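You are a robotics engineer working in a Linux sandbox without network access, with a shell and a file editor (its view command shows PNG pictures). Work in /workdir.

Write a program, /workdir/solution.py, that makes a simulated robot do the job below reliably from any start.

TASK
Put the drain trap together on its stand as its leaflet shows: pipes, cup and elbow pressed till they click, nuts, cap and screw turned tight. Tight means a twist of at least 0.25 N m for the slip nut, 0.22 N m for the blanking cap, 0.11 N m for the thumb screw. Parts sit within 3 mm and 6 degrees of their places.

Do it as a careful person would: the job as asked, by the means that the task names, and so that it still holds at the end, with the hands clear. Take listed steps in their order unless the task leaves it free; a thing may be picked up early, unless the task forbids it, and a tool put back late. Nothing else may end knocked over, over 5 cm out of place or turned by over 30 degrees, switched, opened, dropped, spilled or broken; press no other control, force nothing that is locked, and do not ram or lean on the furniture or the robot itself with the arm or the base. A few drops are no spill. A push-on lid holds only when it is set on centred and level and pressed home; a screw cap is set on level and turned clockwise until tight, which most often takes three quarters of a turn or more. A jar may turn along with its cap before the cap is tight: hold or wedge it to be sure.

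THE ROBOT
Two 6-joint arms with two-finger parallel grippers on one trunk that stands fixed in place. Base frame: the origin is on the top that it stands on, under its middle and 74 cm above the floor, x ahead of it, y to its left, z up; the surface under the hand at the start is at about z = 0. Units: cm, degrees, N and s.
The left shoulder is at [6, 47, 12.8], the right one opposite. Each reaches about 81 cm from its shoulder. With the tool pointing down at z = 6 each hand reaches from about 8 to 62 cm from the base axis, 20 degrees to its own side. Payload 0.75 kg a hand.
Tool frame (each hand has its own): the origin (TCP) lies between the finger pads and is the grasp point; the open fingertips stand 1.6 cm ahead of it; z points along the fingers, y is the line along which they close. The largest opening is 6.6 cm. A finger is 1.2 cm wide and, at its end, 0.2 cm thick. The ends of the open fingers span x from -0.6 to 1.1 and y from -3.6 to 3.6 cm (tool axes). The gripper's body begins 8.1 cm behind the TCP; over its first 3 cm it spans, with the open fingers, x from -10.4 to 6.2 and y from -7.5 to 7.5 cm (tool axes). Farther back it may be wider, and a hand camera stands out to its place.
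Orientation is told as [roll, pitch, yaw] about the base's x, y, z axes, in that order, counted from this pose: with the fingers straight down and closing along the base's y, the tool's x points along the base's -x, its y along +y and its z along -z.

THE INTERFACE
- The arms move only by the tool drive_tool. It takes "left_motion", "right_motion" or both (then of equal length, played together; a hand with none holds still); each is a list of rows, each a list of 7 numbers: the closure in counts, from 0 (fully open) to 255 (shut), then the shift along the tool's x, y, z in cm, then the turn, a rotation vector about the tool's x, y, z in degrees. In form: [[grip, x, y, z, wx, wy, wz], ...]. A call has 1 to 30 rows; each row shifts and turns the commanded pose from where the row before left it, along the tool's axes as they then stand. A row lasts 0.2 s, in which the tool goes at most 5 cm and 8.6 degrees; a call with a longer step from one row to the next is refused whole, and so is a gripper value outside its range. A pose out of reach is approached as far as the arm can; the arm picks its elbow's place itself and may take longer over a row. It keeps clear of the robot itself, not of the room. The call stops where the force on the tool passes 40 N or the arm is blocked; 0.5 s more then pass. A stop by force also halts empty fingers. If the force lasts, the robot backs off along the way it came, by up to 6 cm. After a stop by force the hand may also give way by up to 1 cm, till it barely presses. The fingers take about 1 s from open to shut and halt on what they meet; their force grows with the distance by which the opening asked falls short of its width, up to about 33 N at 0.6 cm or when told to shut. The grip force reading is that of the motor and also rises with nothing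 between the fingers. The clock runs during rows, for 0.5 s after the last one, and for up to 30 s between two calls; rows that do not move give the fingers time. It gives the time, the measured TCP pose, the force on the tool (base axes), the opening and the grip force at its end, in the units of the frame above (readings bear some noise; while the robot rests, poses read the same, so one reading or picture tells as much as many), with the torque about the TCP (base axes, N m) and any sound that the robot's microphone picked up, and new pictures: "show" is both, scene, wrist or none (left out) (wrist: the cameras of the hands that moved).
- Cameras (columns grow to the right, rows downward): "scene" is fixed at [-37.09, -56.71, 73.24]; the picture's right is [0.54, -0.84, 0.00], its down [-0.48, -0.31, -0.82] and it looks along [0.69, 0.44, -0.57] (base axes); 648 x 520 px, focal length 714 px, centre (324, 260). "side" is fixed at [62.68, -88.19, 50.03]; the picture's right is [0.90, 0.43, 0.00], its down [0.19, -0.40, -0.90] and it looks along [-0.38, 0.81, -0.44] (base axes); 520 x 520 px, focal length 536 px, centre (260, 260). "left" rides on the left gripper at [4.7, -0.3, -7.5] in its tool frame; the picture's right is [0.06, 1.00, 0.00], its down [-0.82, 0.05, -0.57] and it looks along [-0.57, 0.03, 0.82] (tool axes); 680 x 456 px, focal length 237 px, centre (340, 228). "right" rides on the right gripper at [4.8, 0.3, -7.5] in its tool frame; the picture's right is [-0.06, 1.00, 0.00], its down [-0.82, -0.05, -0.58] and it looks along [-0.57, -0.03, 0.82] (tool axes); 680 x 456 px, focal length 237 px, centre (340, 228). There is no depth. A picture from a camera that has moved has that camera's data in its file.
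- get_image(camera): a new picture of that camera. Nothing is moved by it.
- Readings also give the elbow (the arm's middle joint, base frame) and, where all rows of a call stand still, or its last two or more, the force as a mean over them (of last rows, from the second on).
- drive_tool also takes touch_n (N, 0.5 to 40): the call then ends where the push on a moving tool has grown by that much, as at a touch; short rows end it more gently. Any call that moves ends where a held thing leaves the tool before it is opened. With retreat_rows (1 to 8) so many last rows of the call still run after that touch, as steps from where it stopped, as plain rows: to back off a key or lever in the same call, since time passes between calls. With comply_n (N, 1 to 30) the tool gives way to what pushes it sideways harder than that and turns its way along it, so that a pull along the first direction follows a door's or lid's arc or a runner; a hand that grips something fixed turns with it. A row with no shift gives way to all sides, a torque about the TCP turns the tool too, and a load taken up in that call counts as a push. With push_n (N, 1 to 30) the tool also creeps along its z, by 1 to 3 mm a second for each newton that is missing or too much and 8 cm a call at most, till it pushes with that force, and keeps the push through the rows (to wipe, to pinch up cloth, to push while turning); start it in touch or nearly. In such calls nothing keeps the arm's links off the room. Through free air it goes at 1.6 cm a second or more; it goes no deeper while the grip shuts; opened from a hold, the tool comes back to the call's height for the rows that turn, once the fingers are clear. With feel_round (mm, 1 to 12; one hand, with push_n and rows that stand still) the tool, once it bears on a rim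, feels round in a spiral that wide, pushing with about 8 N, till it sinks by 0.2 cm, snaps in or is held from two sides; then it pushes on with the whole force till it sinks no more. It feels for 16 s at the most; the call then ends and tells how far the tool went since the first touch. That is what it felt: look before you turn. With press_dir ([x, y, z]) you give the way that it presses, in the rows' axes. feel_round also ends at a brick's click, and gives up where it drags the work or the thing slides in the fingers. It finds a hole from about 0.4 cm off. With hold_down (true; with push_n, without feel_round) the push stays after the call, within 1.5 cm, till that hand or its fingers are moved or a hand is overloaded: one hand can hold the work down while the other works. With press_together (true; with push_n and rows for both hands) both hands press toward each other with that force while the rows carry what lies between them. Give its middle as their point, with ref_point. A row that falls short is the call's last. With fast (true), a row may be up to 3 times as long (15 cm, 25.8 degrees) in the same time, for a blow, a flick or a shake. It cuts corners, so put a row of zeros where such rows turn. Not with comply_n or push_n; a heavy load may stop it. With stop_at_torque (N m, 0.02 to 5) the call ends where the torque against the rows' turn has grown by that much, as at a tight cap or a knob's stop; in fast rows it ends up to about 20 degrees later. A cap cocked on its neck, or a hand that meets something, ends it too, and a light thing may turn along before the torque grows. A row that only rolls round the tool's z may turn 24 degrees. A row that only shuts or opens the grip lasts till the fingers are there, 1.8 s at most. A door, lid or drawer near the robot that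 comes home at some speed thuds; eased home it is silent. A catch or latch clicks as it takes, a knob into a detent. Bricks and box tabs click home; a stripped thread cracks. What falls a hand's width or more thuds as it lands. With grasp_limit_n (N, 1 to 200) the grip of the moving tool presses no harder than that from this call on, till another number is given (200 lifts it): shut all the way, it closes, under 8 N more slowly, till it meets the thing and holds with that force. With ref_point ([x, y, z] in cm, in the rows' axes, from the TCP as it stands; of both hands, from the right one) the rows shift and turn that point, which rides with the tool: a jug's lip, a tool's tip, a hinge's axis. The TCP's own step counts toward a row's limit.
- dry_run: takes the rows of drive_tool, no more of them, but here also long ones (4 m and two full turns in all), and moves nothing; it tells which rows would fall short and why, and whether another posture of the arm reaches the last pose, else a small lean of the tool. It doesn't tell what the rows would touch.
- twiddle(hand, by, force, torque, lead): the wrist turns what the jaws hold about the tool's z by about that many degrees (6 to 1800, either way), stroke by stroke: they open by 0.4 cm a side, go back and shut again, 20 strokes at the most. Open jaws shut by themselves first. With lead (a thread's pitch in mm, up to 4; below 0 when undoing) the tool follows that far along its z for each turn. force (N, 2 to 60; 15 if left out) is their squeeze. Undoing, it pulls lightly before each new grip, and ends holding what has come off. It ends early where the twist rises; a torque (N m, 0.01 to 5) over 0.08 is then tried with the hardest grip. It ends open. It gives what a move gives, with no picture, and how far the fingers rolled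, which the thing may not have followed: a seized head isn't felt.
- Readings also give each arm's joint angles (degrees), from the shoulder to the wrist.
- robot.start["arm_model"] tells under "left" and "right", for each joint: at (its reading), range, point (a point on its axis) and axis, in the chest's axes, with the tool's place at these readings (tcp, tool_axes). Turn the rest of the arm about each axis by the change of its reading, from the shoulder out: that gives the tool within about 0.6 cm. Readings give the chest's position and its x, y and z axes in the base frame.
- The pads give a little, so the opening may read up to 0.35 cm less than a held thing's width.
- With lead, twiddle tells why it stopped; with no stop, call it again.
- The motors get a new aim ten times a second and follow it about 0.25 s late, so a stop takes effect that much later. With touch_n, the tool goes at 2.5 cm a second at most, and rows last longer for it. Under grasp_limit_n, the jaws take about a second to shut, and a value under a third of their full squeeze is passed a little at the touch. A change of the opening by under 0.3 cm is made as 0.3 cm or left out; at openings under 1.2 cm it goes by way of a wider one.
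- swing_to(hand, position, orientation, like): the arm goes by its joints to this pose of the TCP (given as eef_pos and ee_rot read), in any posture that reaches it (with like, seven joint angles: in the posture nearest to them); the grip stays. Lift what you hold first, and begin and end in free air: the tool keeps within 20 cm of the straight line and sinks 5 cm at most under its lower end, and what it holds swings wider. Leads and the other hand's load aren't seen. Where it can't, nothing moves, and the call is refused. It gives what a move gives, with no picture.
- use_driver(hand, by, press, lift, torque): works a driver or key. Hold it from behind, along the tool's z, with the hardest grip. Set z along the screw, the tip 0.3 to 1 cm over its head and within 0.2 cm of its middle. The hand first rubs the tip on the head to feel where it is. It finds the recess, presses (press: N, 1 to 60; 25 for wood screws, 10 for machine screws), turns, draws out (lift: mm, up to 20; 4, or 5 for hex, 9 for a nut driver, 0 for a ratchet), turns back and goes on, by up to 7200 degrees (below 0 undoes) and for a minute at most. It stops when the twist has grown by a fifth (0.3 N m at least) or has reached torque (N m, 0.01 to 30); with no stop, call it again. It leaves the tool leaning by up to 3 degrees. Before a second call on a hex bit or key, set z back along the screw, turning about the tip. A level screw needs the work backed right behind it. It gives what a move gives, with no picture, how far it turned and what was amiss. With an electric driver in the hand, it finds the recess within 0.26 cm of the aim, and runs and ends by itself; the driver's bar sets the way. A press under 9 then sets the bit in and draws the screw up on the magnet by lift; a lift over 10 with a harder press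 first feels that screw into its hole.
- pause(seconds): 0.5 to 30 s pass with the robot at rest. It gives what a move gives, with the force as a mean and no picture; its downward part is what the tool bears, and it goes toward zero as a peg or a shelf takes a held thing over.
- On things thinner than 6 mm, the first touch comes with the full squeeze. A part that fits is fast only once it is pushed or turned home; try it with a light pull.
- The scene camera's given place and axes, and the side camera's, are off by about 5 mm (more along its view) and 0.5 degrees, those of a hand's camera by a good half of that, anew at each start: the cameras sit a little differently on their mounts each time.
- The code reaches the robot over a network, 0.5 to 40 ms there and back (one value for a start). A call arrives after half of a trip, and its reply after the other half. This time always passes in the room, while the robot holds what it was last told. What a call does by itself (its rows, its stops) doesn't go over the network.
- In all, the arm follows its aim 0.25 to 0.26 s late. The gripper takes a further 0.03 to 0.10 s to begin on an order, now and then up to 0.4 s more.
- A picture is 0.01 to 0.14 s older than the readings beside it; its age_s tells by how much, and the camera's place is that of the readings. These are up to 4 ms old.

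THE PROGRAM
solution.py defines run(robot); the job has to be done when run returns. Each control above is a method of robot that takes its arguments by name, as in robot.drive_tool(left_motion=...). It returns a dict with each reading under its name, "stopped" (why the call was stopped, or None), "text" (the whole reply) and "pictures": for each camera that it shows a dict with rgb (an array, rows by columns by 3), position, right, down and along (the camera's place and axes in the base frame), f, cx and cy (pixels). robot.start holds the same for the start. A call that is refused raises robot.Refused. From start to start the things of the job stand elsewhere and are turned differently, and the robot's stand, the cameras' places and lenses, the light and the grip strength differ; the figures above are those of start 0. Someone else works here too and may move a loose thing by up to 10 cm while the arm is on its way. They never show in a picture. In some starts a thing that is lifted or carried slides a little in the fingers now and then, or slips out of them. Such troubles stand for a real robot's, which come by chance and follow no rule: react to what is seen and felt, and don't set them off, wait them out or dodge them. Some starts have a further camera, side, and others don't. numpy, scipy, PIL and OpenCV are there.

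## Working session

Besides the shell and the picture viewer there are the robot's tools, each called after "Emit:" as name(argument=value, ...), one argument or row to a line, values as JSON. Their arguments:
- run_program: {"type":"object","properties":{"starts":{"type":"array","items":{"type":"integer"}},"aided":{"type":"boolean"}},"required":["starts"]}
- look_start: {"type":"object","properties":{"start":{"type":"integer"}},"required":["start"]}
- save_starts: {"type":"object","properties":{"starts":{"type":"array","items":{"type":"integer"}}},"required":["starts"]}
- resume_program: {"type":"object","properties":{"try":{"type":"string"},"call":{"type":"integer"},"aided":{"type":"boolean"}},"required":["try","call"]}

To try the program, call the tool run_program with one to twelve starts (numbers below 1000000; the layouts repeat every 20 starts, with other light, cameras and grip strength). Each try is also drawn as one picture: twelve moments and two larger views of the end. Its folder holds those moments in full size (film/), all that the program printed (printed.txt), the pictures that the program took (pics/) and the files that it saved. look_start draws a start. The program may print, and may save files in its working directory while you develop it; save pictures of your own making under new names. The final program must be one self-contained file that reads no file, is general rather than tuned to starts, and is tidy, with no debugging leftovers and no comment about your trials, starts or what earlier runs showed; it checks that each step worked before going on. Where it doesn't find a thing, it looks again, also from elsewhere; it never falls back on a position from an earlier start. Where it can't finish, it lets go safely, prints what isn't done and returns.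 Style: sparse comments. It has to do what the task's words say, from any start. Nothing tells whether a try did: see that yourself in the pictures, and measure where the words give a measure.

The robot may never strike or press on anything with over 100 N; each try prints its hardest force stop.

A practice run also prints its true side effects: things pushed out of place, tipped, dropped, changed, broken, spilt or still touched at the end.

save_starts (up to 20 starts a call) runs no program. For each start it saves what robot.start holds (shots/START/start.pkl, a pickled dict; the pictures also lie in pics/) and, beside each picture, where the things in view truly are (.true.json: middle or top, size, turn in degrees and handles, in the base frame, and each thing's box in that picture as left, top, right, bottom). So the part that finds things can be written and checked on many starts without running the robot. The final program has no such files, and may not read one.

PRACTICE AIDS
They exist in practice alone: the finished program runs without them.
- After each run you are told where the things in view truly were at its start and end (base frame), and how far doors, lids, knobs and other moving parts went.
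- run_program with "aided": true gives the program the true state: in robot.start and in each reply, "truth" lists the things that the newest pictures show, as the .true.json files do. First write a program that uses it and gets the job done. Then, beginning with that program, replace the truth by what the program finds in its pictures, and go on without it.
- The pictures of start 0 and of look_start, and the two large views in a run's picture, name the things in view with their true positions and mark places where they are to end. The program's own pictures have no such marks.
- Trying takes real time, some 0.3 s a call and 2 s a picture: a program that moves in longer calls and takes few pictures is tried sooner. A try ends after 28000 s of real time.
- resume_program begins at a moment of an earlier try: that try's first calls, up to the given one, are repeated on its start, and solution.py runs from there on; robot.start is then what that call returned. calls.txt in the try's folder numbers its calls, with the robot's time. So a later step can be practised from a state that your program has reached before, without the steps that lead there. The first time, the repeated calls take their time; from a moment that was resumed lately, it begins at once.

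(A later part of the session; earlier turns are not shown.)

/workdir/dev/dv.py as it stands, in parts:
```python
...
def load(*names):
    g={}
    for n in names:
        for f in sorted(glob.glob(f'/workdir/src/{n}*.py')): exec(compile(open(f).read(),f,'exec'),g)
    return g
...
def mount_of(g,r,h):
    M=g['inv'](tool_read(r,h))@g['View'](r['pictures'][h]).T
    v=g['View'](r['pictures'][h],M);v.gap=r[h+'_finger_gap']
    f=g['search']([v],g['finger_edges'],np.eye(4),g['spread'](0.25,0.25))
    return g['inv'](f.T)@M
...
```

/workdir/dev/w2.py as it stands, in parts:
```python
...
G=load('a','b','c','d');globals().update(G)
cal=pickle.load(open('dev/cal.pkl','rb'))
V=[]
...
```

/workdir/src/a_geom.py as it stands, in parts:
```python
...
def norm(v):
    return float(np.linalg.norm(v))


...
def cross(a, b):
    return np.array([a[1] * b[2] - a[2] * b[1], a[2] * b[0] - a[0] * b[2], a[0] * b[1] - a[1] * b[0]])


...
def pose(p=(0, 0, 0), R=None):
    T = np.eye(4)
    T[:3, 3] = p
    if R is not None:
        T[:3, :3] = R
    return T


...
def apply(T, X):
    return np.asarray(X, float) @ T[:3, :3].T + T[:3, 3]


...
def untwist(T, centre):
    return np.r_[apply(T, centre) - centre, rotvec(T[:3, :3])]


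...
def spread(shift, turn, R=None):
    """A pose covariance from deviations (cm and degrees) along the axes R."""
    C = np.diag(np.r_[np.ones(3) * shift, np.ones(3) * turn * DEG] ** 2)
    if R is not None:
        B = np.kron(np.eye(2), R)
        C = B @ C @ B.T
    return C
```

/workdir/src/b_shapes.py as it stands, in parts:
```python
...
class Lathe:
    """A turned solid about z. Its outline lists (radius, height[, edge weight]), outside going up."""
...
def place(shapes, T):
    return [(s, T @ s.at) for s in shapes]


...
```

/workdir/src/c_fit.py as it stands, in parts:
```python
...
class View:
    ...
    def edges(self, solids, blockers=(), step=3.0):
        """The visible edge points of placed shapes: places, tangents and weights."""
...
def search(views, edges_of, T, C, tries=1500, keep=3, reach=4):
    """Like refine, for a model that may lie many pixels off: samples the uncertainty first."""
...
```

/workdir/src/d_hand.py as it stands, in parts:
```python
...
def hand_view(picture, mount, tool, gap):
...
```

View /workdir/v/a.png

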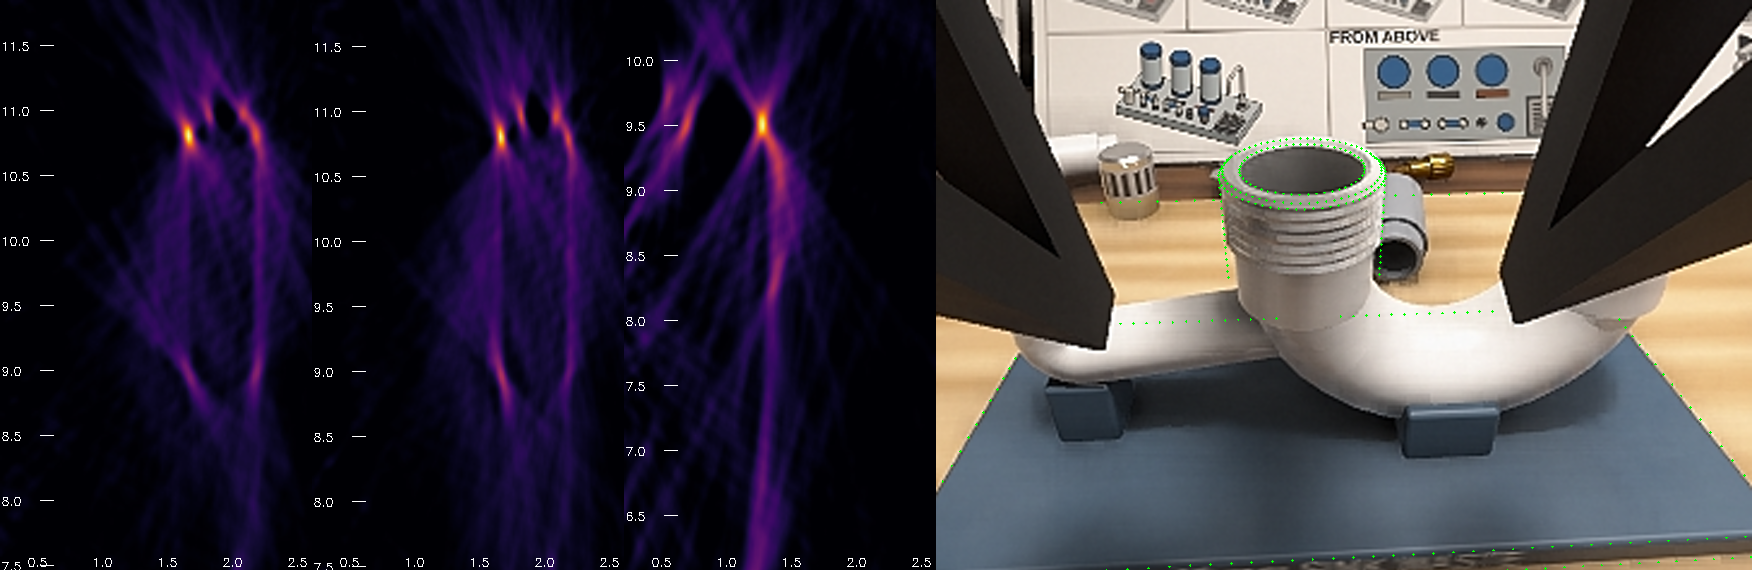

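```bash
cd /workdir; cat > src/e_kin.py <<'E'


# ---------------------------------------------------------------- arm kinematics

UPPER, FORE, WRIST = np.array([5.955, 0, 30.0]), 30.0, 19.98
LIMITS = np.array([(-170, 170), (-100, 68), (20, 172), (-170, 170), (-102, 123), (-171, 171)]) * DEG
DOWN = np.diag([-1.0, 1.0, -1.0])


def turns(axis, a):
    """Rotation matrices about one coordinate axis for an array of angles."""
    a = np.asarray(a, float)
    R = np.zeros(a.shape + (3, 3))
    i, j = (axis + 1) % 3, (axis + 2) % 3
    R[..., axis, axis] = 1
    R[..., i, i] = R[..., j, j] = np.cos(a)
    R[..., j, i] = np.sin(a)
    R[..., i, j] = -R[..., j, i]
    return R


def chain(shoulder, q):
    """Tool poses, elbows, wrists and joint axes for joint angles q (..., 6)."""
    q = np.asarray(q, float)
    pan = turns(2, q[..., 0])
    fore = pan @ turns(1, q[..., 1] + q[..., 2])
    rolled = fore @ turns(2, q[..., 3])
    R = rolled @ turns(1, q[..., 4]) @ turns(2, q[..., 5])
    elbow = shoulder + pan @ turns(1, q[..., 1]) @ UPPER
    wrist = elbow + FORE * fore[..., 2]
    T = np.zeros(q.shape[:-1] + (4, 4))
    T[..., :3, :3], T[..., :3, 3], T[..., 3, 3] = R, wrist + WRIST * R[..., 2], 1
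    axes = np.stack([pan[..., 2], pan[..., 1], pan[..., 1], fore[..., 2], rolled[..., 1], R[..., 2]], -2)
    return T, elbow, wrist, axes


def jacobian(shoulder, q):
    T, elbow, wrist, axes = chain(shoulder, q)
    levers = T[:3, 3] - np.array([shoulder, shoulder, elbow, wrist, wrist, wrist])
    return np.c_[np.cross(axes, levers), axes].T


def solve(shoulder, T, flip=False):
    """Joint angles for tool poses T (..., 4, 4); beyond reach the elbow comes out under its limit."""
    w = T[..., :3, 3] - WRIST * T[..., :3, 2] - shoulder
    r, upper, lean = np.hypot(w[..., 0], w[..., 1]), norm(UPPER), math.atan2(UPPER[0], UPPER[2])
    bend = np.arccos(np.clip((r * r + w[..., 2] ** 2 - upper ** 2 - FORE ** 2) / (2 * upper * FORE), -1, 1))
    q0 = np.arctan2(w[..., 1], w[..., 0])
    q1 = np.arctan2(r, w[..., 2]) - np.arctan2(FORE * np.sin(bend), upper + FORE * np.cos(bend)) - lean
    R = np.swapaxes(turns(2, q0) @ turns(1, q1 + bend + lean), -1, -2) @ T[..., :3, :3]
    s = -1 if flip else 1
    return np.stack([q0, q1, bend + lean, np.arctan2(s * R[..., 1, 2], s * R[..., 0, 2]),
                     s * np.arccos(np.clip(R[..., 2, 2], -1, 1)), np.arctan2(s * R[..., 2, 1], -s * R[..., 2, 0])], -1)
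E
cat > src/f_parts.py <<'E'


# ---------------------------------------------------------------- the stand and the parts

BOARD_TOP = 0.9
INLET, OUTLET, BRANCH = np.array([0, 1.07, 10.95]), np.array([0, -7.46, 10.95]), np.array([0, 8.59, 9.48])
BOARD = Box((-8, -34, 0), (18, 34, BOARD_TOP), 1, 0.3)
PLATE = Box((-5, -12, BOARD_TOP), (5, 12, 1.88), 1, 0.5)
SOCKET = [(0, -3.6, 0), (2.08, -3.6, 0), (2.08, -2.0, 0), (2.17, -2.0, 0.3), (2.17, -0.14), (2.06, 0, 0.4), (1.8, 0, 0.4),
          (1.64, -0.15), (1.64, -2.0, 0.4), (0, -2.0)]
SPOUT = [(0, -2.8, 0), (1.28, -2.8, 0), (1.28, -1.3, 0), (1.37, -1.25, 0), (1.37, -0.3, 0.3), (1.26, 0), (0.66, 0, 0.5),
         (0.66, 0.12, 0), (0.55, 0.23, 0.5), (0, 0.23)]
BEND = [(0, (INLET[1] + OUTLET[1]) / 2 + 4.265 * math.cos(a), 8.3 - 4.265 * math.sin(a)) for a in np.linspace(0, math.pi, 5)]
PIPEWORK = ([rod(a, b, 2.0) for a, b in zip(BEND, BEND[1:])] + [rod((0, 1, 5.6), (0, 9.4, 5.0), 1.2), rod((0, 8.6, 5), (0, 8.6, 7), 1.2),
            Box((-1.2, 7.2, 1.9), (1.2, 9.2, 4.2)), Box((-2.3, -4.6, 1.9), (2.3, -1.8, 3.6))])
MOUTHS = [Lathe(SOCKET, pose(INLET)), Lathe(SOCKET, pose(OUTLET)), Lathe(SPOUT, pose(BRANCH))]
E
cat > dev/w3.py <<'E'
from dv import *
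G=load('a','b','c','d','e','f');globals().update(G)
cal=pickle.load(open('dev/cal.pkl','rb'))
def ring(ri,ro,z0,z1,p): return Lathe([(ri,z0,.3),(ro,z0,.5),(ro,z1),(ri,z1)],pose(p))
W=[BOARD,PLATE,*MOUTHS,ring(1.66,2.04,1.8,2.4,(-3.5,28,0)),ring(1.66,2.04,1.8,2.4,(-3.5,-28,0)),ring(1.93,2.86,1.8,2.2,(-3.5,20,0)),ring(.73,1.27,1.8,2.2,(-3.5,-20,0))]
for c in cal:
    v=hand_view(c['r']['pictures'][c['h']],c['M'],inv(c['Tw'])@c['true'],6.6);p=apply(inv(c['Tw']),c['true'][:3,3])
    f=search([v],lambda view,T:view.edges(place(W,T@pose(-p)),place(PIPEWORK,T@pose(-p))),pose(p),spread(.3,.8))
    c['true']=c['Tw']@inv(f.T@pose(-p))@inv(c['Tw'])@c['true'];c['C']=f.C;c['score']=f.score
pickle.dump(cal,open('dev/cal.pkl','wb'))
E
cat > dev/w4.py <<'E'
from dv import *
G=load('a','b','c','d','e','f');globals().update(G)
cal=pickle.load(open('dev/cal.pkl','rb'))
def feats(S,q,T,mode):
    J=jacobian(S,q);R=T[:3,:3];F=[J]
    _,el,wr,ax=chain(S,q)
    if 't' in mode: F.append(np.kron(np.eye(2),R)[:,[0,1,2,3,4]])
    if 'b' in mode: F.append(np.r_[np.eye(3),np.zeros((3,3))])
    if 'g' in mode:
        rad=np.array([math.cos(q[0]),math.sin(q[0]),0]);cm=wr+8*R[:,2]
        F.append(np.c_[J[:,1]*((cm-S)@rad+(el-S)@rad)/60,J[:,2]*((cm-el)@rad)/30,J[:,4]*(np.cross(ax[4],R[:,2])[2]),J[:,3]*np.cross(ax[3],R[:,2])[2]])
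    return np.hstack(F)
for mode in('','t','tb','tbg'):
  allr=[]
  for s in(3,7,11,13):
    for h in HANDS:
        S=np.array([6,47 if h=='left' else -47,12.8]);A=[];b=[];Wt=[]
        for c in cal:
            if c['s']==s and c['h']==h:
                q=solve(S,c['read']);d=untwist(c['true']@inv(c['read']),c['read'][:3,3])
                Wi=np.linalg.cholesky(np.linalg.inv(c['C']+spread(.03,.1))).T
                A.append(feats(S,q,c['read'],mode));b.append(d);Wt.append(Wi)
        n=A[0].shape[1];pr=np.r_[np.ones(6)*3*DEG,([.1,.1,.1,.3*DEG,.3*DEG] if 't' in mode else []),([.3]*3 if 'b' in mode else []),([1*DEG]*4 if 'g' in mode else [])]
        x=np.linalg.lstsq(np.vstack([w@a for w,a in zip(Wt,A)]+[np.diag(1/pr)]),np.concatenate([w@d for w,d in zip(Wt,b)]+[np.zeros(n)]),rcond=None)[0]
        res=np.array([d-a@x for a,d in zip(A,b)])*[1,1,1,1/DEG,1/DEG,1/DEG];allr.append(res)
        if mode in('','tbg'): print(s,h,(x[:6]/DEG).round(1),np.round(x[6:]/pr[6:],1))
  r=np.concatenate(allr);print(mode,'rms',np.sqrt((r**2).mean(0)),'med',np.median(np.abs(r),0))
print(np.mean(allr[::2],0).round(2));print(np.sqrt(np.array([np.diag(c['C']) for c in cal[:12]])).round(3))
# friction
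for h in HANDS:
  S=np.array([6,47 if h=='left' else -47,12.8]);prev=None
  for c in cal:
    if c['s']==3 and c['h']==h:
        q=solve(S,c['read'])
        if prev is not None and h=='right':
            qc=solve(S,pose(*c['r']['cmd']));print('move',((q-prev)/DEG).round(0),'err',((q-qc)/DEG).round(2),'F',c['r'][h+'_mean force'])
        prev=q
E
python3 dev/w3.py; python3 dev/w4.py
```

```text
3 left [-0.8 -0.   0.1  1.8 -0.6  1.5] []
3 right [-1.1 -0.2 -0.   2.6  0.5 -2.6] []
7 left [ 1.2 -1.1  1.4 -4.  -1.7 -1.9] []
7 right [-0.8 -1.3  1.3  4.1 -2.  -0.5] []
11 left [-0.4 -1.1  1.8 -0.4 -3.2 -0.8] []
11 right [ 1.   0.1 -0.3 -2.  -0.5 -0.2] []
13 left [ 1.2  0.6 -1.2 -1.4  2.8 -1.8] []
13 right [ 0.8 -1.   1.  -0.1 -2.2  0. ] []
 rms [0.091 0.117 0.094 0.226 0.236 0.112] med [0.053 0.05  0.052 0.114 0.135 0.077]
t rms [0.088 0.111 0.093 0.211 0.209 0.105] med [0.049 0.033 0.05  0.079 0.097 0.069]
tb rms [0.063 0.063 0.075 0.192 0.169 0.093] med [0.019 0.021 0.037 0.055 0.059 0.043]
3 left [-0.6  0.  -0.5  1.8 -0.6  1.7] [-0.6  0.   0.3  0.1  0.3 -0.4 -0.3 -0.2 -0.2  0.7  0.6  0.1]
3 right [-0.8  0.   0.9  2.5  0.3 -2.3] [-0.3 -0.1 -0.2 -0.6  0.2  0.4 -0.6  0.3 -0.1 -0.8 -0.4  0.4]
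7 left [ 1.2 -0.3 -0.5 -3.9 -1.4 -1.9] [-0.6  0.2 -0.3  0.5  0.  -1.2  1.  -0.4 -0.1  0.7  0.8  0.1]
7 right [-1.2  0.3  0.5  4.  -1.8 -0.7] [-0.2 -0.  -0.7 -0.3  0.5 -2.6 -1.4  0.3 -0.1 -1.1 -0.4  0.1]
11 left [ 0.  -0.2 -0.3 -0.2 -2.9 -0.4] [-0.6  0.2  0.5  0.8 -0.2 -2.5  0.3  0.4  0.   0.8  0.3  0. ]
11 right [ 0.7  0.3  0.9 -2.  -0.7 -0.5] [-0.3  0.1  0.5  0.4  0.  -0.8  0.4  0.6 -0.  -1.1 -0.3  0.1]
13 left [ 0.3 -0.2  0.3 -1.5  2.5 -2.6] [-0.8  0.2  0.2  0.1  0.5  3.   0.7 -0.5 -0.2 -0.4  0.4  0. ]
13 right [ 0.2  0.   1.1 -0.2 -2.2 -0.5] [-0.1  0.  -0.6 -0.1  0.1 -2.5 -0.1  0.6  0.  -1.2 -0.4  0.1]
tbg rms [0.061 0.063 0.07  0.185 0.164 0.091] med [0.02  0.02  0.027 0.055 0.049 0.043]
[[ 0.01  0.01  0.   -0.03 -0.   -0.  ]
 [-0.   -0.02  0.    0.03 -0.05  0.04]
 [-0.    0.01 -0.   -0.04  0.01 -0.  ]
 [ 0.01  0.01  0.02 -0.01  0.06 -0.  ]
 [-0.02  0.04 -0.05 -0.13 -0.03  0.11]
 [-0.01  0.02  0.03 -0.12  0.04 -0.03]
 [ 0.01  0.02 -0.03 -0.08  0.06  0.03]
 [ 0.04 -0.04 -0.06 -0.11 -0.01 -0.01]
 [ 0.02  0.    0.1  -0.07  0.15 -0.13]
 [ 0.02 -0.02  0.03  0.13 -0.   -0.  ]
 [-0.02  0.01  0.06  0.05 -0.02 -0.04]
 [ 0.07 -0.08  0.09  0.46  0.1  -0.2 ]]
[[0.054 0.061 0.04  0.002 0.002 0.001]
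 [0.043 0.047 0.024 0.002 0.002 0.001]
 [0.02  0.021 0.011 0.001 0.001 0.001]
 [0.023 0.024 0.025 0.001 0.002 0.001]
 [0.022 0.019 0.019 0.001 0.002 0.001]
 [0.026 0.023 0.039 0.002 0.002 0.002]
 [0.025 0.018 0.027 0.001 0.002 0.001]
 [0.037 0.02  0.041 0.002 0.002 0.001]
 [0.135 0.179 0.067 0.01  0.007 0.004]
 [0.043 0.026 0.041 0.001 0.002 0.001]
 [0.032 0.02  0.042 0.001 0.002 0.001]
 [0.046 0.034 0.054 0.003 0.003 0.002]]
move [ -4. -19.  33.   0. -15.  -4.] err [-0.34 -0.6   0.23  0.28  0.35 -0.22] F [-4.63, -6.04, -3.22]
move [ 6. 12. -7. -0. -6.  6.] err [-0.14 -0.26 -0.02  0.08  0.33 -0.04] F [-5.1, -7.58, -2.41]
move [  0.   0.   0.  -0.  -0. -50.] err [-0.05 -0.22  0.05 -0.03 -0.12  0.05] F [2.83, 3.7, 2.94]
move [  0.  -0.   0.  -0.  -0. -60.] err [ 0.15 -0.28  0.19 -0.09 -0.21  0.45] F [1.41, 1.28, 1.36]
move [ -0.   0.  -0.  -0.   0. 159.] err [ 0.08 -0.22  0.1  -0.15 -0.05 -0.21] F [1.84, 2.55, 1.99]
move [  -9.  -12.   23.   27.  -17. -120.] err [ 0.26  0.5  -0.01 -0.26 -0.49  0.06] F [2.3, 3.27, -0.65]
move [ -7. -13.  16.  10.  -5. -16.] err [-0.1   0.88 -0.43  0.1   0.29 -0.28] F [5.2, 4.22, 1.03]
move [ -2.  20. -28. -37.  15.  67.] err [-0.06 -0.44  0.15  0.51 -0.2  -0.55] F [-6.99, -4.83, -2.69]
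move [ -1.   2.  -8.   0.   5. -91.] err [-0.06 -0.72  0.62  0.57 -0.3  -0.21] F [-7.75, -4.99, -2.99]
move [ -3. -18.  34.   0. -15.  -3.] err [ 0.01  0.88 -0.32  0.69  0.09 -0.34] F [5.78, 4.11, 0.66]
move [ -5.  10. -12.   9.  19.  83.] err [-0.16 -0.65  0.46  0.38 -0.42 -0.79] F [-6.98, -3.14, -1.66]
```

```bash
cd /workdir; ls; ls src dev runs; wc -l src/*.py dev/*.py; cat src/a_geom.py src/b_shapes.py
```

```text
dev
pics
runs
shots
show_true.py
solution.py
src
start0
v
dev:
cal.pkl
dv.py
e1.py
e2.py
e3.py
fing.py
fing2.py
kin.py
lib0.py
mont.py
standviews.pkl
w1.py
w2.py
w3.py
w4.py

runs:
002_start0
003_start3
004_start11
004_start13
004_start3
004_start7

src:
a_geom.py
b_shapes.py
c_fit.py
d_hand.py
e_kin.py
f_parts.py
  103 src/a_geom.py
  116 src/b_shapes.py
  183 src/c_fit.py
   33 src/d_hand.py
   53 src/e_kin.py
   16 src/f_parts.py
   81 dev/dv.py
   13 dev/e1.py
   29 dev/e2.py
   21 dev/e3.py
   32 dev/fing.py
   49 dev/fing2.py
   12 dev/kin.py
   32 dev/lib0.py
   14 dev/mont.py
   21 dev/w1.py
   39 dev/w2.py
   10 dev/w3.py
   37 dev/w4.py
  894 total
"""Assembles the drain trap on its stand in the order of its leaflet. Units: cm, radians, N."""
import math
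import os

for _name in ("OMP_NUM_THREADS", "OPENBLAS_NUM_THREADS"):
    os.environ.setdefault(_name, "1")

import cv2
import numpy as np

cv2.setNumThreads(1)
DEG = math.pi / 180
EX, EY, EZ = np.eye(3)
HANDS = ("left", "right")


class Trouble(Exception):
    """A step did not work; the caller may try again."""


# ---------------------------------------------------------------- geometry

def norm(v):
    return float(np.linalg.norm(v))


def unit(v):
    return np.asarray(v, float) / max(norm(v), 1e-12)


def cross(a, b):
    return np.array([a[1] * b[2] - a[2] * b[1], a[2] * b[0] - a[0] * b[2], a[0] * b[1] - a[1] * b[0]])


def angle(a, b):
    return math.atan2(norm(cross(a, b)), float(np.dot(a, b)))


def wrap(a):
    return (a + math.pi) % (2 * math.pi) - math.pi


def rot(v):
    return cv2.Rodrigues(np.asarray(v, float))[0]


def rotvec(R):
    v = np.array([R[2, 1] - R[1, 2], R[0, 2] - R[2, 0], R[1, 0] - R[0, 1]]) / 2
    c = (np.trace(R) - 1) / 2
    if c < -0.9:
        return cv2.Rodrigues(np.ascontiguousarray(R))[0].ravel()
    return unit(v) * math.atan2(norm(v), c)


def align(a, b):
    """The least rotation that takes direction a to direction b."""
    axis = cross(a, b)
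    if norm(axis) < 1e-9:
        axis = cross(a, EX if abs(a[0]) < 0.8 else EY)
    return rot(unit(axis) * angle(a, b))


def pose(p=(0, 0, 0), R=None):
    T = np.eye(4)
    T[:3, 3] = p
    if R is not None:
        T[:3, :3] = R
    return T


def inv(T):
    return pose(-T[:3, :3].T @ T[:3, 3], T[:3, :3].T)


def apply(T, X):
    return np.asarray(X, float) @ T[:3, :3].T + T[:3, 3]


def shifted(T, v):
    return pose(T[:3, 3] + v, T[:3, :3])


def twist(d, centre):
    """The motion that turns by d[3:] about centre and shifts by d[:3]."""
    R = rot(d[3:])
    return pose(centre + d[:3] - R @ centre, R)


def untwist(T, centre):
    return np.r_[apply(T, centre) - centre, rotvec(T[:3, :3])]


def apart(A, B):
    return norm(A[:3, 3] - B[:3, 3]), norm(rotvec(A[:3, :3].T @ B[:3, :3]))


def spread(shift, turn, R=None):
    """A pose covariance from deviations (cm and degrees) along the axes R."""
    C = np.diag(np.r_[np.ones(3) * shift, np.ones(3) * turn * DEG] ** 2)
    if R is not None:
        B = np.kron(np.eye(2), R)
        C = B @ C @ B.T
    return C


# ---------------------------------------------------------------- shapes

class Lathe:
    """A turned solid about z. Its outline lists (radius, height[, edge weight]), outside going up."""

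    def __init__(self, outline, at=None):
        self.at = np.eye(4) if at is None else at
        self.weight = np.array([p[2] if len(p) > 2 else 1.0 for p in outline])
        self.a = np.array([p[:2] for p in outline], float)
        self.b = np.roll(self.a, -1, 0)
        d = self.b - self.a
        self.normal = np.c_[d[:, 1], -d[:, 0]] / np.linalg.norm(d, axis=1)[:, None]
        self.out = self.normal + np.roll(self.normal, 1, 0)
        self.real = np.maximum(self.a[:, 0], self.b[:, 0]) > 0
        a, d = self.a[self.real], d[self.real]
        dz = np.where(np.abs(d[:, 1]) < 1e-3, 1e-3, d[:, 1])
        self.slope = d[:, 0] / dz
        self.base = a[:, 0] - self.slope * a[:, 1]
        self.low, self.high = np.minimum(a[:, 1], a[:, 1] + dz), np.maximum(a[:, 1], a[:, 1] + dz)
        self.centre = np.array([0, 0, (self.a[:, 1].min() + self.a[:, 1].max()) / 2])
        self.radius = np.hypot(self.a[:, 0], self.a[:, 1] - self.centre[2]).max() + 0.01

    def hit(self, o, d):
        k, r = self.slope, self.base + self.slope * o[2]
        dz = d[:, 2:]
        A = (d[:, :1] ** 2 + d[:, 1:2] ** 2) - (k * dz) ** 2 + 1e-12
        B = (d[:, :1] * o[0] + d[:, 1:2] * o[1]) - k * r * dz
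        D = B * B - A * (o[0] ** 2 + o[1] ** 2 - r * r)
        root = np.sqrt(np.maximum(D, 0))
        best = np.full(len(d), np.inf)
        for t in ((-B - root) / A, (root - B) / A):
            z = o[2] + t * dz
            best = np.minimum(best, np.where((D > 0) & (t > 0) & (z >= self.low) & (z <= self.high), t, np.inf).min(1))
        return best

    def edges(self, eye, step):
        """Points, tangents, outward nudges and weights of the rims and of the outline seen from eye."""
        parts = []
        for (r, z), out, w in zip(self.a, self.out, self.weight):
            if r > 0 and w > 0:
                n = int(min(max(2 * math.pi * r / step, 10), 72))
                th = np.arange(n) * (2 * math.pi / n)
                c, s, one = np.cos(th), np.sin(th), np.ones(n)
                parts.append(np.stack([r * c, r * s, z * one, -s, c, 0 * one, out[0] * c, out[0] * s, out[1] * one, w * one], 1))
        rho, facing = max(math.hypot(eye[0], eye[1]), 1e-6), math.atan2(eye[1], eye[0])
        for a, b, n in zip(self.a, self.b, self.normal):
            length = math.hypot(*(b - a))
            if n[0] < 0.2 or length < 0.5 * step or a[0] + b[0] == 0:
                continue
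            c = (a[0] - n[1] * (eye[2] - a[1]) / n[0]) / rho
            if abs(c) < 1:
                m = int(min(max(length / step, 1), 30))
                rz = a + ((np.arange(m) + 0.5) / m)[:, None] * (b - a)
                t = (b - a) / length
                for th in (facing - math.acos(c), facing + math.acos(c)):
                    c1, s1 = math.cos(th), math.sin(th)
                    rest = np.tile([t[0] * c1, t[0] * s1, t[1], n[0] * c1, n[0] * s1, n[1], 1.0], (m, 1))
                    parts.append(np.column_stack([rz[:, 0] * c1, rz[:, 0] * s1, rz[:, 1], rest]))
        return np.concatenate(parts) if parts else np.zeros((0, 10))


class Box:
    """A block between two corners; top, foot and sides weight its edges."""

    def __init__(self, low, high, top=1.0, foot=0.5, sides=0.0, at=None):
        self.at = np.eye(4) if at is None else at
        self.low, self.high = np.array(low, float), np.array(high, float)
        self.weights = top, foot, sides
        self.centre = (self.low + self.high) / 2
        self.radius = norm(self.high - self.low) / 2 + 0.01

    def hit(self, o, d):
        d = np.where(np.abs(d) < 1e-9, 1e-9, d)
        a, b = (self.low - o) / d, (self.high - o) / d
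        near, far = np.minimum(a, b).max(1), np.maximum(a, b).min(1)
        return np.where((near < far) & (near > 0), near, np.inf)

    def edges(self, eye, step):
        half, parts = (self.high - self.low) / 2, []
        for i, j, k in ((0, 1, 2), (1, 0, 2), (2, 0, 1)):
            n = int(min(max(half[i] / step, 2), 60))
            for sj in (-1, 1):
                for sk in (-1, 1):
                    w = self.weights[2 if i == 2 else 0 if sk > 0 else 1]
                    if w > 0:
                        e = np.zeros((n, 10))
                        e[:, i] = half[i] * ((np.arange(n) + 0.5) * 2 / n - 1)
                        e[:, j], e[:, k] = sj * half[j], sk * half[k]
                        e[:, :3] += self.centre
                        e[:, 3 + i], e[:, 6 + j], e[:, 6 + k], e[:, 9] = 1, sj, sk, w
                        parts.append(e)
        return np.concatenate(parts) if parts else np.zeros((0, 10))


def rod(a, b, r, w=0.0):
    a, b = np.array(a, float), np.array(b, float)
    n = norm(b - a)
    return Lathe([(0, 0), (r, 0, w), (r, n, w), (0, n)], pose(a, align(EZ, b - a)))


def place(shapes, T):
    return [(s, T @ s.at) for s in shapes]


def cast(solids, eye, d):
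    """For rays eye + t * d, the least t at which each meets one of the placed shapes."""
    t = np.full(len(d), np.inf)
    dd = np.einsum("ij,ij->i", d, d)
    for shape, T in solids:
        c = T[:3, :3] @ shape.centre + T[:3, 3] - eye
        near = np.flatnonzero(c @ c - (d @ c) ** 2 / dd < shape.radius ** 2)
        if len(near):
            t[near] = np.minimum(t[near], shape.hit((eye - T[:3, 3]) @ T[:3, :3], d[near] @ T[:3, :3]))
    return t
```

```bash
cd /workdir; cat src/c_fit.py src/d_hand.py
```

```text
# ---------------------------------------------------------------- pictures and edge fitting

class View:
    """One picture with its camera's pose T; free marks the pixels that no finger covers."""

    def __init__(self, picture, T=None):
        self.rgb = picture["rgb"]
        self.f, self.c = picture["f"], np.array([picture["cx"], picture["cy"]]) - 0.5
        if T is None:
            u, _, vt = np.linalg.svd(np.column_stack([picture[k] for k in ("right", "down", "along")]))
            T = pose(picture["position"], u @ vt)
        self.T = T
        self.free = np.zeros(self.rgb.shape[:2], np.uint8)
        self.free[2:-2, 2:-2] = 1
        self._tensor = self._maps = None

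    @property
    def eye(self):
        return self.T[:3, 3]

    def project(self, X):
        P = (np.asarray(X) - self.eye) @ self.T[:3, :3]
        return P[..., :2] / np.maximum(P[..., 2:], 0.3) * self.f + self.c, P[..., 2]

    def rays(self, uv):
        uv = np.asarray(uv, float)
        return np.concatenate([(uv - self.c) / self.f, np.ones(uv.shape[:-1] + (1,))], -1) @ self.T[:3, :3].T

    def on_level(self, uv, z):
        d = self.rays(uv)
        return self.eye + d * (z - self.eye[2]) / np.minimum(d[..., 2:], -1e-3)

    def look_up(self, image, uv):
        ij = np.clip(np.rint(uv).astype(int), 0, [image.shape[1] - 1, image.shape[0] - 1])
        return image[ij[..., 1], ij[..., 0]]

    def tensor(self):
        if self._tensor is None:
            img = cv2.GaussianBlur(np.sqrt(self.rgb.astype(np.float32) + 40) * 26, (0, 0), 0.6)
            gx, gy = (cv2.Scharr(img, -1, i, 1 - i, scale=1 / 32) for i in (1, 0))
            mean = np.full((1, 3), 1 / 3, np.float32)
            self._tensor = cv2.merge([cv2.transform(a * b, mean) for a, b in ((gx, gx), (gx, gy), (gy, gy))])
        return self._tensor

    def maps(self):
        """Half-size maps of how near an edge of each of eight directions is."""
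        if self._maps is None:
            J = self.tensor()
            a, b = J[..., 0] - J[..., 2], 2 * J[..., 1]
            size = np.sqrt(a * a + b * b)
            ridge = size > 0.75 * cv2.dilate(size, np.ones((3, 3), np.uint8))
            strength = (size / (size + 40) * ridge * self.free).astype(np.float32)
            a, b = a / (size + 1e-6), b / (size + 1e-6)
            maps = []
            for k in range(8):
                m = strength * np.clip(3 * (a * math.cos(k * math.pi / 4) + b * math.sin(k * math.pi / 4)) - 1.8, 0, 1)
                m = cv2.dilate(m, np.ones((3, 3), np.uint8))[::2, ::2]
                maps.append(np.maximum(m, 0.6 * cv2.dilate(m, np.ones((3, 3), np.uint8))))
            self._maps = np.array(maps)
        return self._maps

    def lighten(self):
        self._tensor = self._maps = None

    def edges(self, solids, blockers=(), step=3.0):
        """The visible edge points of placed shapes: places, tangents and weights."""
        found = []
        for shape, T in solids:
            eye = (self.eye - T[:3, 3]) @ T[:3, :3]
            e = shape.edges(eye, step * max(norm(eye - shape.centre), 6) / self.f)
            e[:, :9] = (e[:, :9].reshape(-1, 3) @ T[:3, :3].T).reshape(-1, 9)
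            e[:, :3] += T[:3, 3]
            found.append(e)
        e = np.concatenate(found)
        uv, depth = self.project(e[:, :3])
        e = e[(depth > 2) & (self.look_up(self.free, uv) > 0)]
        e = e[cast(list(solids) + list(blockers), self.eye, e[:, :3] + 0.012 * e[:, 6:9] - self.eye) > 0.999]
        return e[:, :3], e[:, 3:6], e[:, 9]

    def lines(self, X, tangent, centre):
        """Pixels, edge normals, and how the pixels move with a twist about centre."""
        uv, depth = self.project(X)
        R = self.T[:3, :3]
        G = (R.T[None, :2] * self.f - (uv - self.c)[:, :, None] * R[:, 2]) / depth[:, None, None]
        t = np.einsum("nij,nj->ni", G, tangent)
        n = np.c_[-t[:, 1], t[:, 0]] / (np.linalg.norm(t, axis=1)[:, None] + 1e-9)
        return uv, n, np.concatenate([G, np.cross((X - centre)[:, None], G)], 2)

    def peaks(self, uv, n, reach):
        """Offsets and strengths of the four best edges along each normal."""
        d = np.arange(-reach - 1, reach + 2, dtype=np.float32)
        at = (uv[:, None] + d[:, None] * n[:, None]).astype(np.float32)
        J = cv2.remap(self.tensor(), at, None, cv2.INTER_LINEAR, borderMode=cv2.BORDER_REPLICATE)
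        nx, ny = n[:, :1], n[:, 1:]
        across = J[..., 0] * nx * nx + 2 * J[..., 1] * nx * ny + J[..., 2] * ny * ny
        g = np.sqrt(np.maximum(across, 0))
        clean = np.maximum(3 * across - 2 * (J[..., 0] + J[..., 2]), 0)[:, 1:-1]
        a, b, c = g[:, :-2], g[:, 1:-1], g[:, 2:]
        strength = ((b >= a) & (b > c)) * clean / (clean + 25) * (0.6 + 0.4 * clean / (clean + 300))
        strength = strength * cv2.remap(self.free, at, None, cv2.INTER_NEAREST)[:, 1:-1]
        offset = d[1:-1] + np.clip(0.5 * (c - a) / np.maximum(2 * b - a - c, 1e-6), -0.5, 0.5)
        best = np.argsort(-strength, 1)[:, :4]
        return np.take_along_axis(offset, best, 1), np.take_along_axis(strength, best, 1)


class Fit:
    def __init__(self, T, C=None, score=0.0, count=0, cost=0.0):
        self.T, self.C, self.score, self.count, self.cost = T, C, score, count, cost


def refine(views, edges_of, T, C, start=None, reach=6, rounds=3):
    """Moves a model from start till its edges lie on the pictures'; (T, C) is what was known before."""
    centre, info = T[:3, 3].copy(), np.linalg.inv(C)
    now = T if start is None else start
    fit = Fit(now, C)
    for left in range(rounds, 0, -1):
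        rows = []
        for view in views:
            X, tangent, w = edges_of(view, now)
            if len(X):
                uv, n, G = view.lines(X, tangent, centre)
                rows.append((np.einsum("ni,nij->nj", n, G), w, *view.peaks(uv, n, 3 + (reach if left > 1 else 0))))
        if not rows:
            return Fit(now, C)
        J, w, offset, strength = (np.concatenate(a) for a in zip(*rows))
        gone, d = untwist(now @ inv(T), centre), np.zeros(6)
        widest = max(0.5 * reach * (left - 1) / max(rounds - 1, 1), 1.0)
        for sigma in np.geomspace(widest, max(0.5 * widest, 0.7), 5):
            r = offset - (J @ d)[:, None]
            like = strength * np.exp(-0.5 * (r / sigma) ** 2)
            share = like / (0.15 + like.sum(1, keepdims=True)) * (w / (2.0 * sigma ** 2 + 1.0))[:, None]
            H = info + (J * share.sum(1)[:, None]).T @ J
            d = np.linalg.solve(H, J.T @ (share * offset).sum(1) - info @ gone)
        now = twist(d, centre) @ now
        match = (strength * np.exp(-0.5 * (offset - (J @ d)[:, None]) ** 2)).max(1)
        fit = Fit(now, np.linalg.inv(H), float(match @ w / w.sum()), float(w.sum()), float((gone + d) @ info @ (gone + d)))
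    return fit


def search(views, edges_of, T, C, tries=1500, keep=3, reach=4):
    """Like refine, for a model that may lie many pixels off: samples the uncertainty first."""
    centre, rng = T[:3, 3], np.random.default_rng(0)
    root, tables = np.linalg.cholesky(C), []
    for view in views:
        X, tangent, w = edges_of(view, T)
        if len(X):
            k = np.linspace(0, len(X) - 1, min(len(X), 220)).astype(int)
            uv, n, G = view.lines(X[k], tangent[k], centre)
            way = np.rint(np.arctan2(n[:, 1], n[:, 0]) * 8 / math.pi).astype(int) % 8
            tables.append((view.maps(), way, (uv / 2 + 0.5).astype(np.float32), (G @ root / 2).astype(np.float32),
                           w[k] * len(X) / len(k)))
    if not tables:
        return Fit(T, C)
    total = sum(t[4].sum() for t in tables)

    def merit(Z):
        value = 0
        for maps, way, uv, G, w in tables:
            ij = ((G.reshape(-1, 6) @ Z.T.astype(np.float32)).reshape(len(G), 2, -1) + uv[:, :, None]).astype(np.int32)
            value = value + w @ maps[way[:, None], np.clip(ij[:, 1], 0, maps.shape[1] - 1), np.clip(ij[:, 0], 0, maps.shape[2] - 1)]
        return value / total - 0.004 * (Z * Z).sum(1)

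    G = np.concatenate([t[3] for t in tables]).reshape(-1, 6)
    value, vectors = np.linalg.eigh(G.T @ G * 2 / len(G))
    pixels = 2 * np.sqrt(np.maximum(value, 1e-9))
    Z = rng.normal(size=(tries, 6)) * np.where(pixels > 2.5, 1.2, 0) @ vectors.T
    Z[0] = 0
    for jitter in (3.0, 2.0, 1.2):
        Z = Z[np.argsort(-merit(Z))[:40]]
        steps = rng.normal(size=(400, 6)) * np.minimum(jitter / pixels, 0.5) @ vectors.T
        Z = np.r_[Z, np.repeat(Z, 10, 0) + steps]
    chosen = []
    for z in Z[np.argsort(-merit(Z))[:120]]:
        if len(chosen) < keep and all(norm((z - other) @ vectors * pixels) > 3.5 for other in chosen):
            chosen.append(z)
    fits = [refine(views, edges_of, T, C, twist(root @ z, centre) @ T, reach) for z in chosen]
    return max(fits, key=lambda fit: fit.score - 0.003 * fit.cost)


def edges_for(shapes, blockers=(), step=3.0):
    return lambda view, T: view.edges(place(shapes, T), blockers, step)


# ---------------------------------------------------------------- the fingers as the hand camera sees them

# Points of one finger in tool axes, with y counted outward from its gripping face.
FINGER_EDGES = np.array([[(0.67, 0, 1.555), (0.0, 0, 1.535)], [(-0.18, 0.017, 1.26), (-2.37, 0.63, -4.77)],
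                         [(0.96, -0.03, 1.49), (1.81, 1.84, -2.73)]])
FINGER_HULL = np.array([(0.85, 0, 1.58), (-0.15, 0, 1.55), (-2.7, 0.7, -5.7), (2.25, 2.4, -4.0), (1.95, 0.55, -3.85),
                        (2.55, 0.6, -5.9), (2.5, 7, -4.8), (-2.7, 7, -6.5)])


def finger_points(points, gap, side):
    return (points + [0, gap / 2, 0]) * [1, side, 1]


def finger_edges(view, T):
    X, tangent = [], []
    for side in (-1, 1):
        for (a, b), n in zip(finger_points(FINGER_EDGES, view.gap, side), (10, 40, 30)):
            X.append(np.linspace(a, b, n))
            tangent.append(np.tile(unit(b - a), (n, 1)))
    X = np.concatenate(X)
    return apply(T, X), np.concatenate(tangent) @ T[:3, :3].T, np.ones(len(X))


def hand_view(picture, mount, tool, gap):
    view = View(picture, mount)
    for side in (-1, 1):
        hull = cv2.convexHull(np.rint(view.project(finger_points(FINGER_HULL, gap, side))[0]).astype(np.int32))
        cv2.fillConvexPoly(view.free, hull, 0)
        cv2.polylines(view.free, [hull], True, 0, 5)
    view.T = tool @ mount
    return view
```

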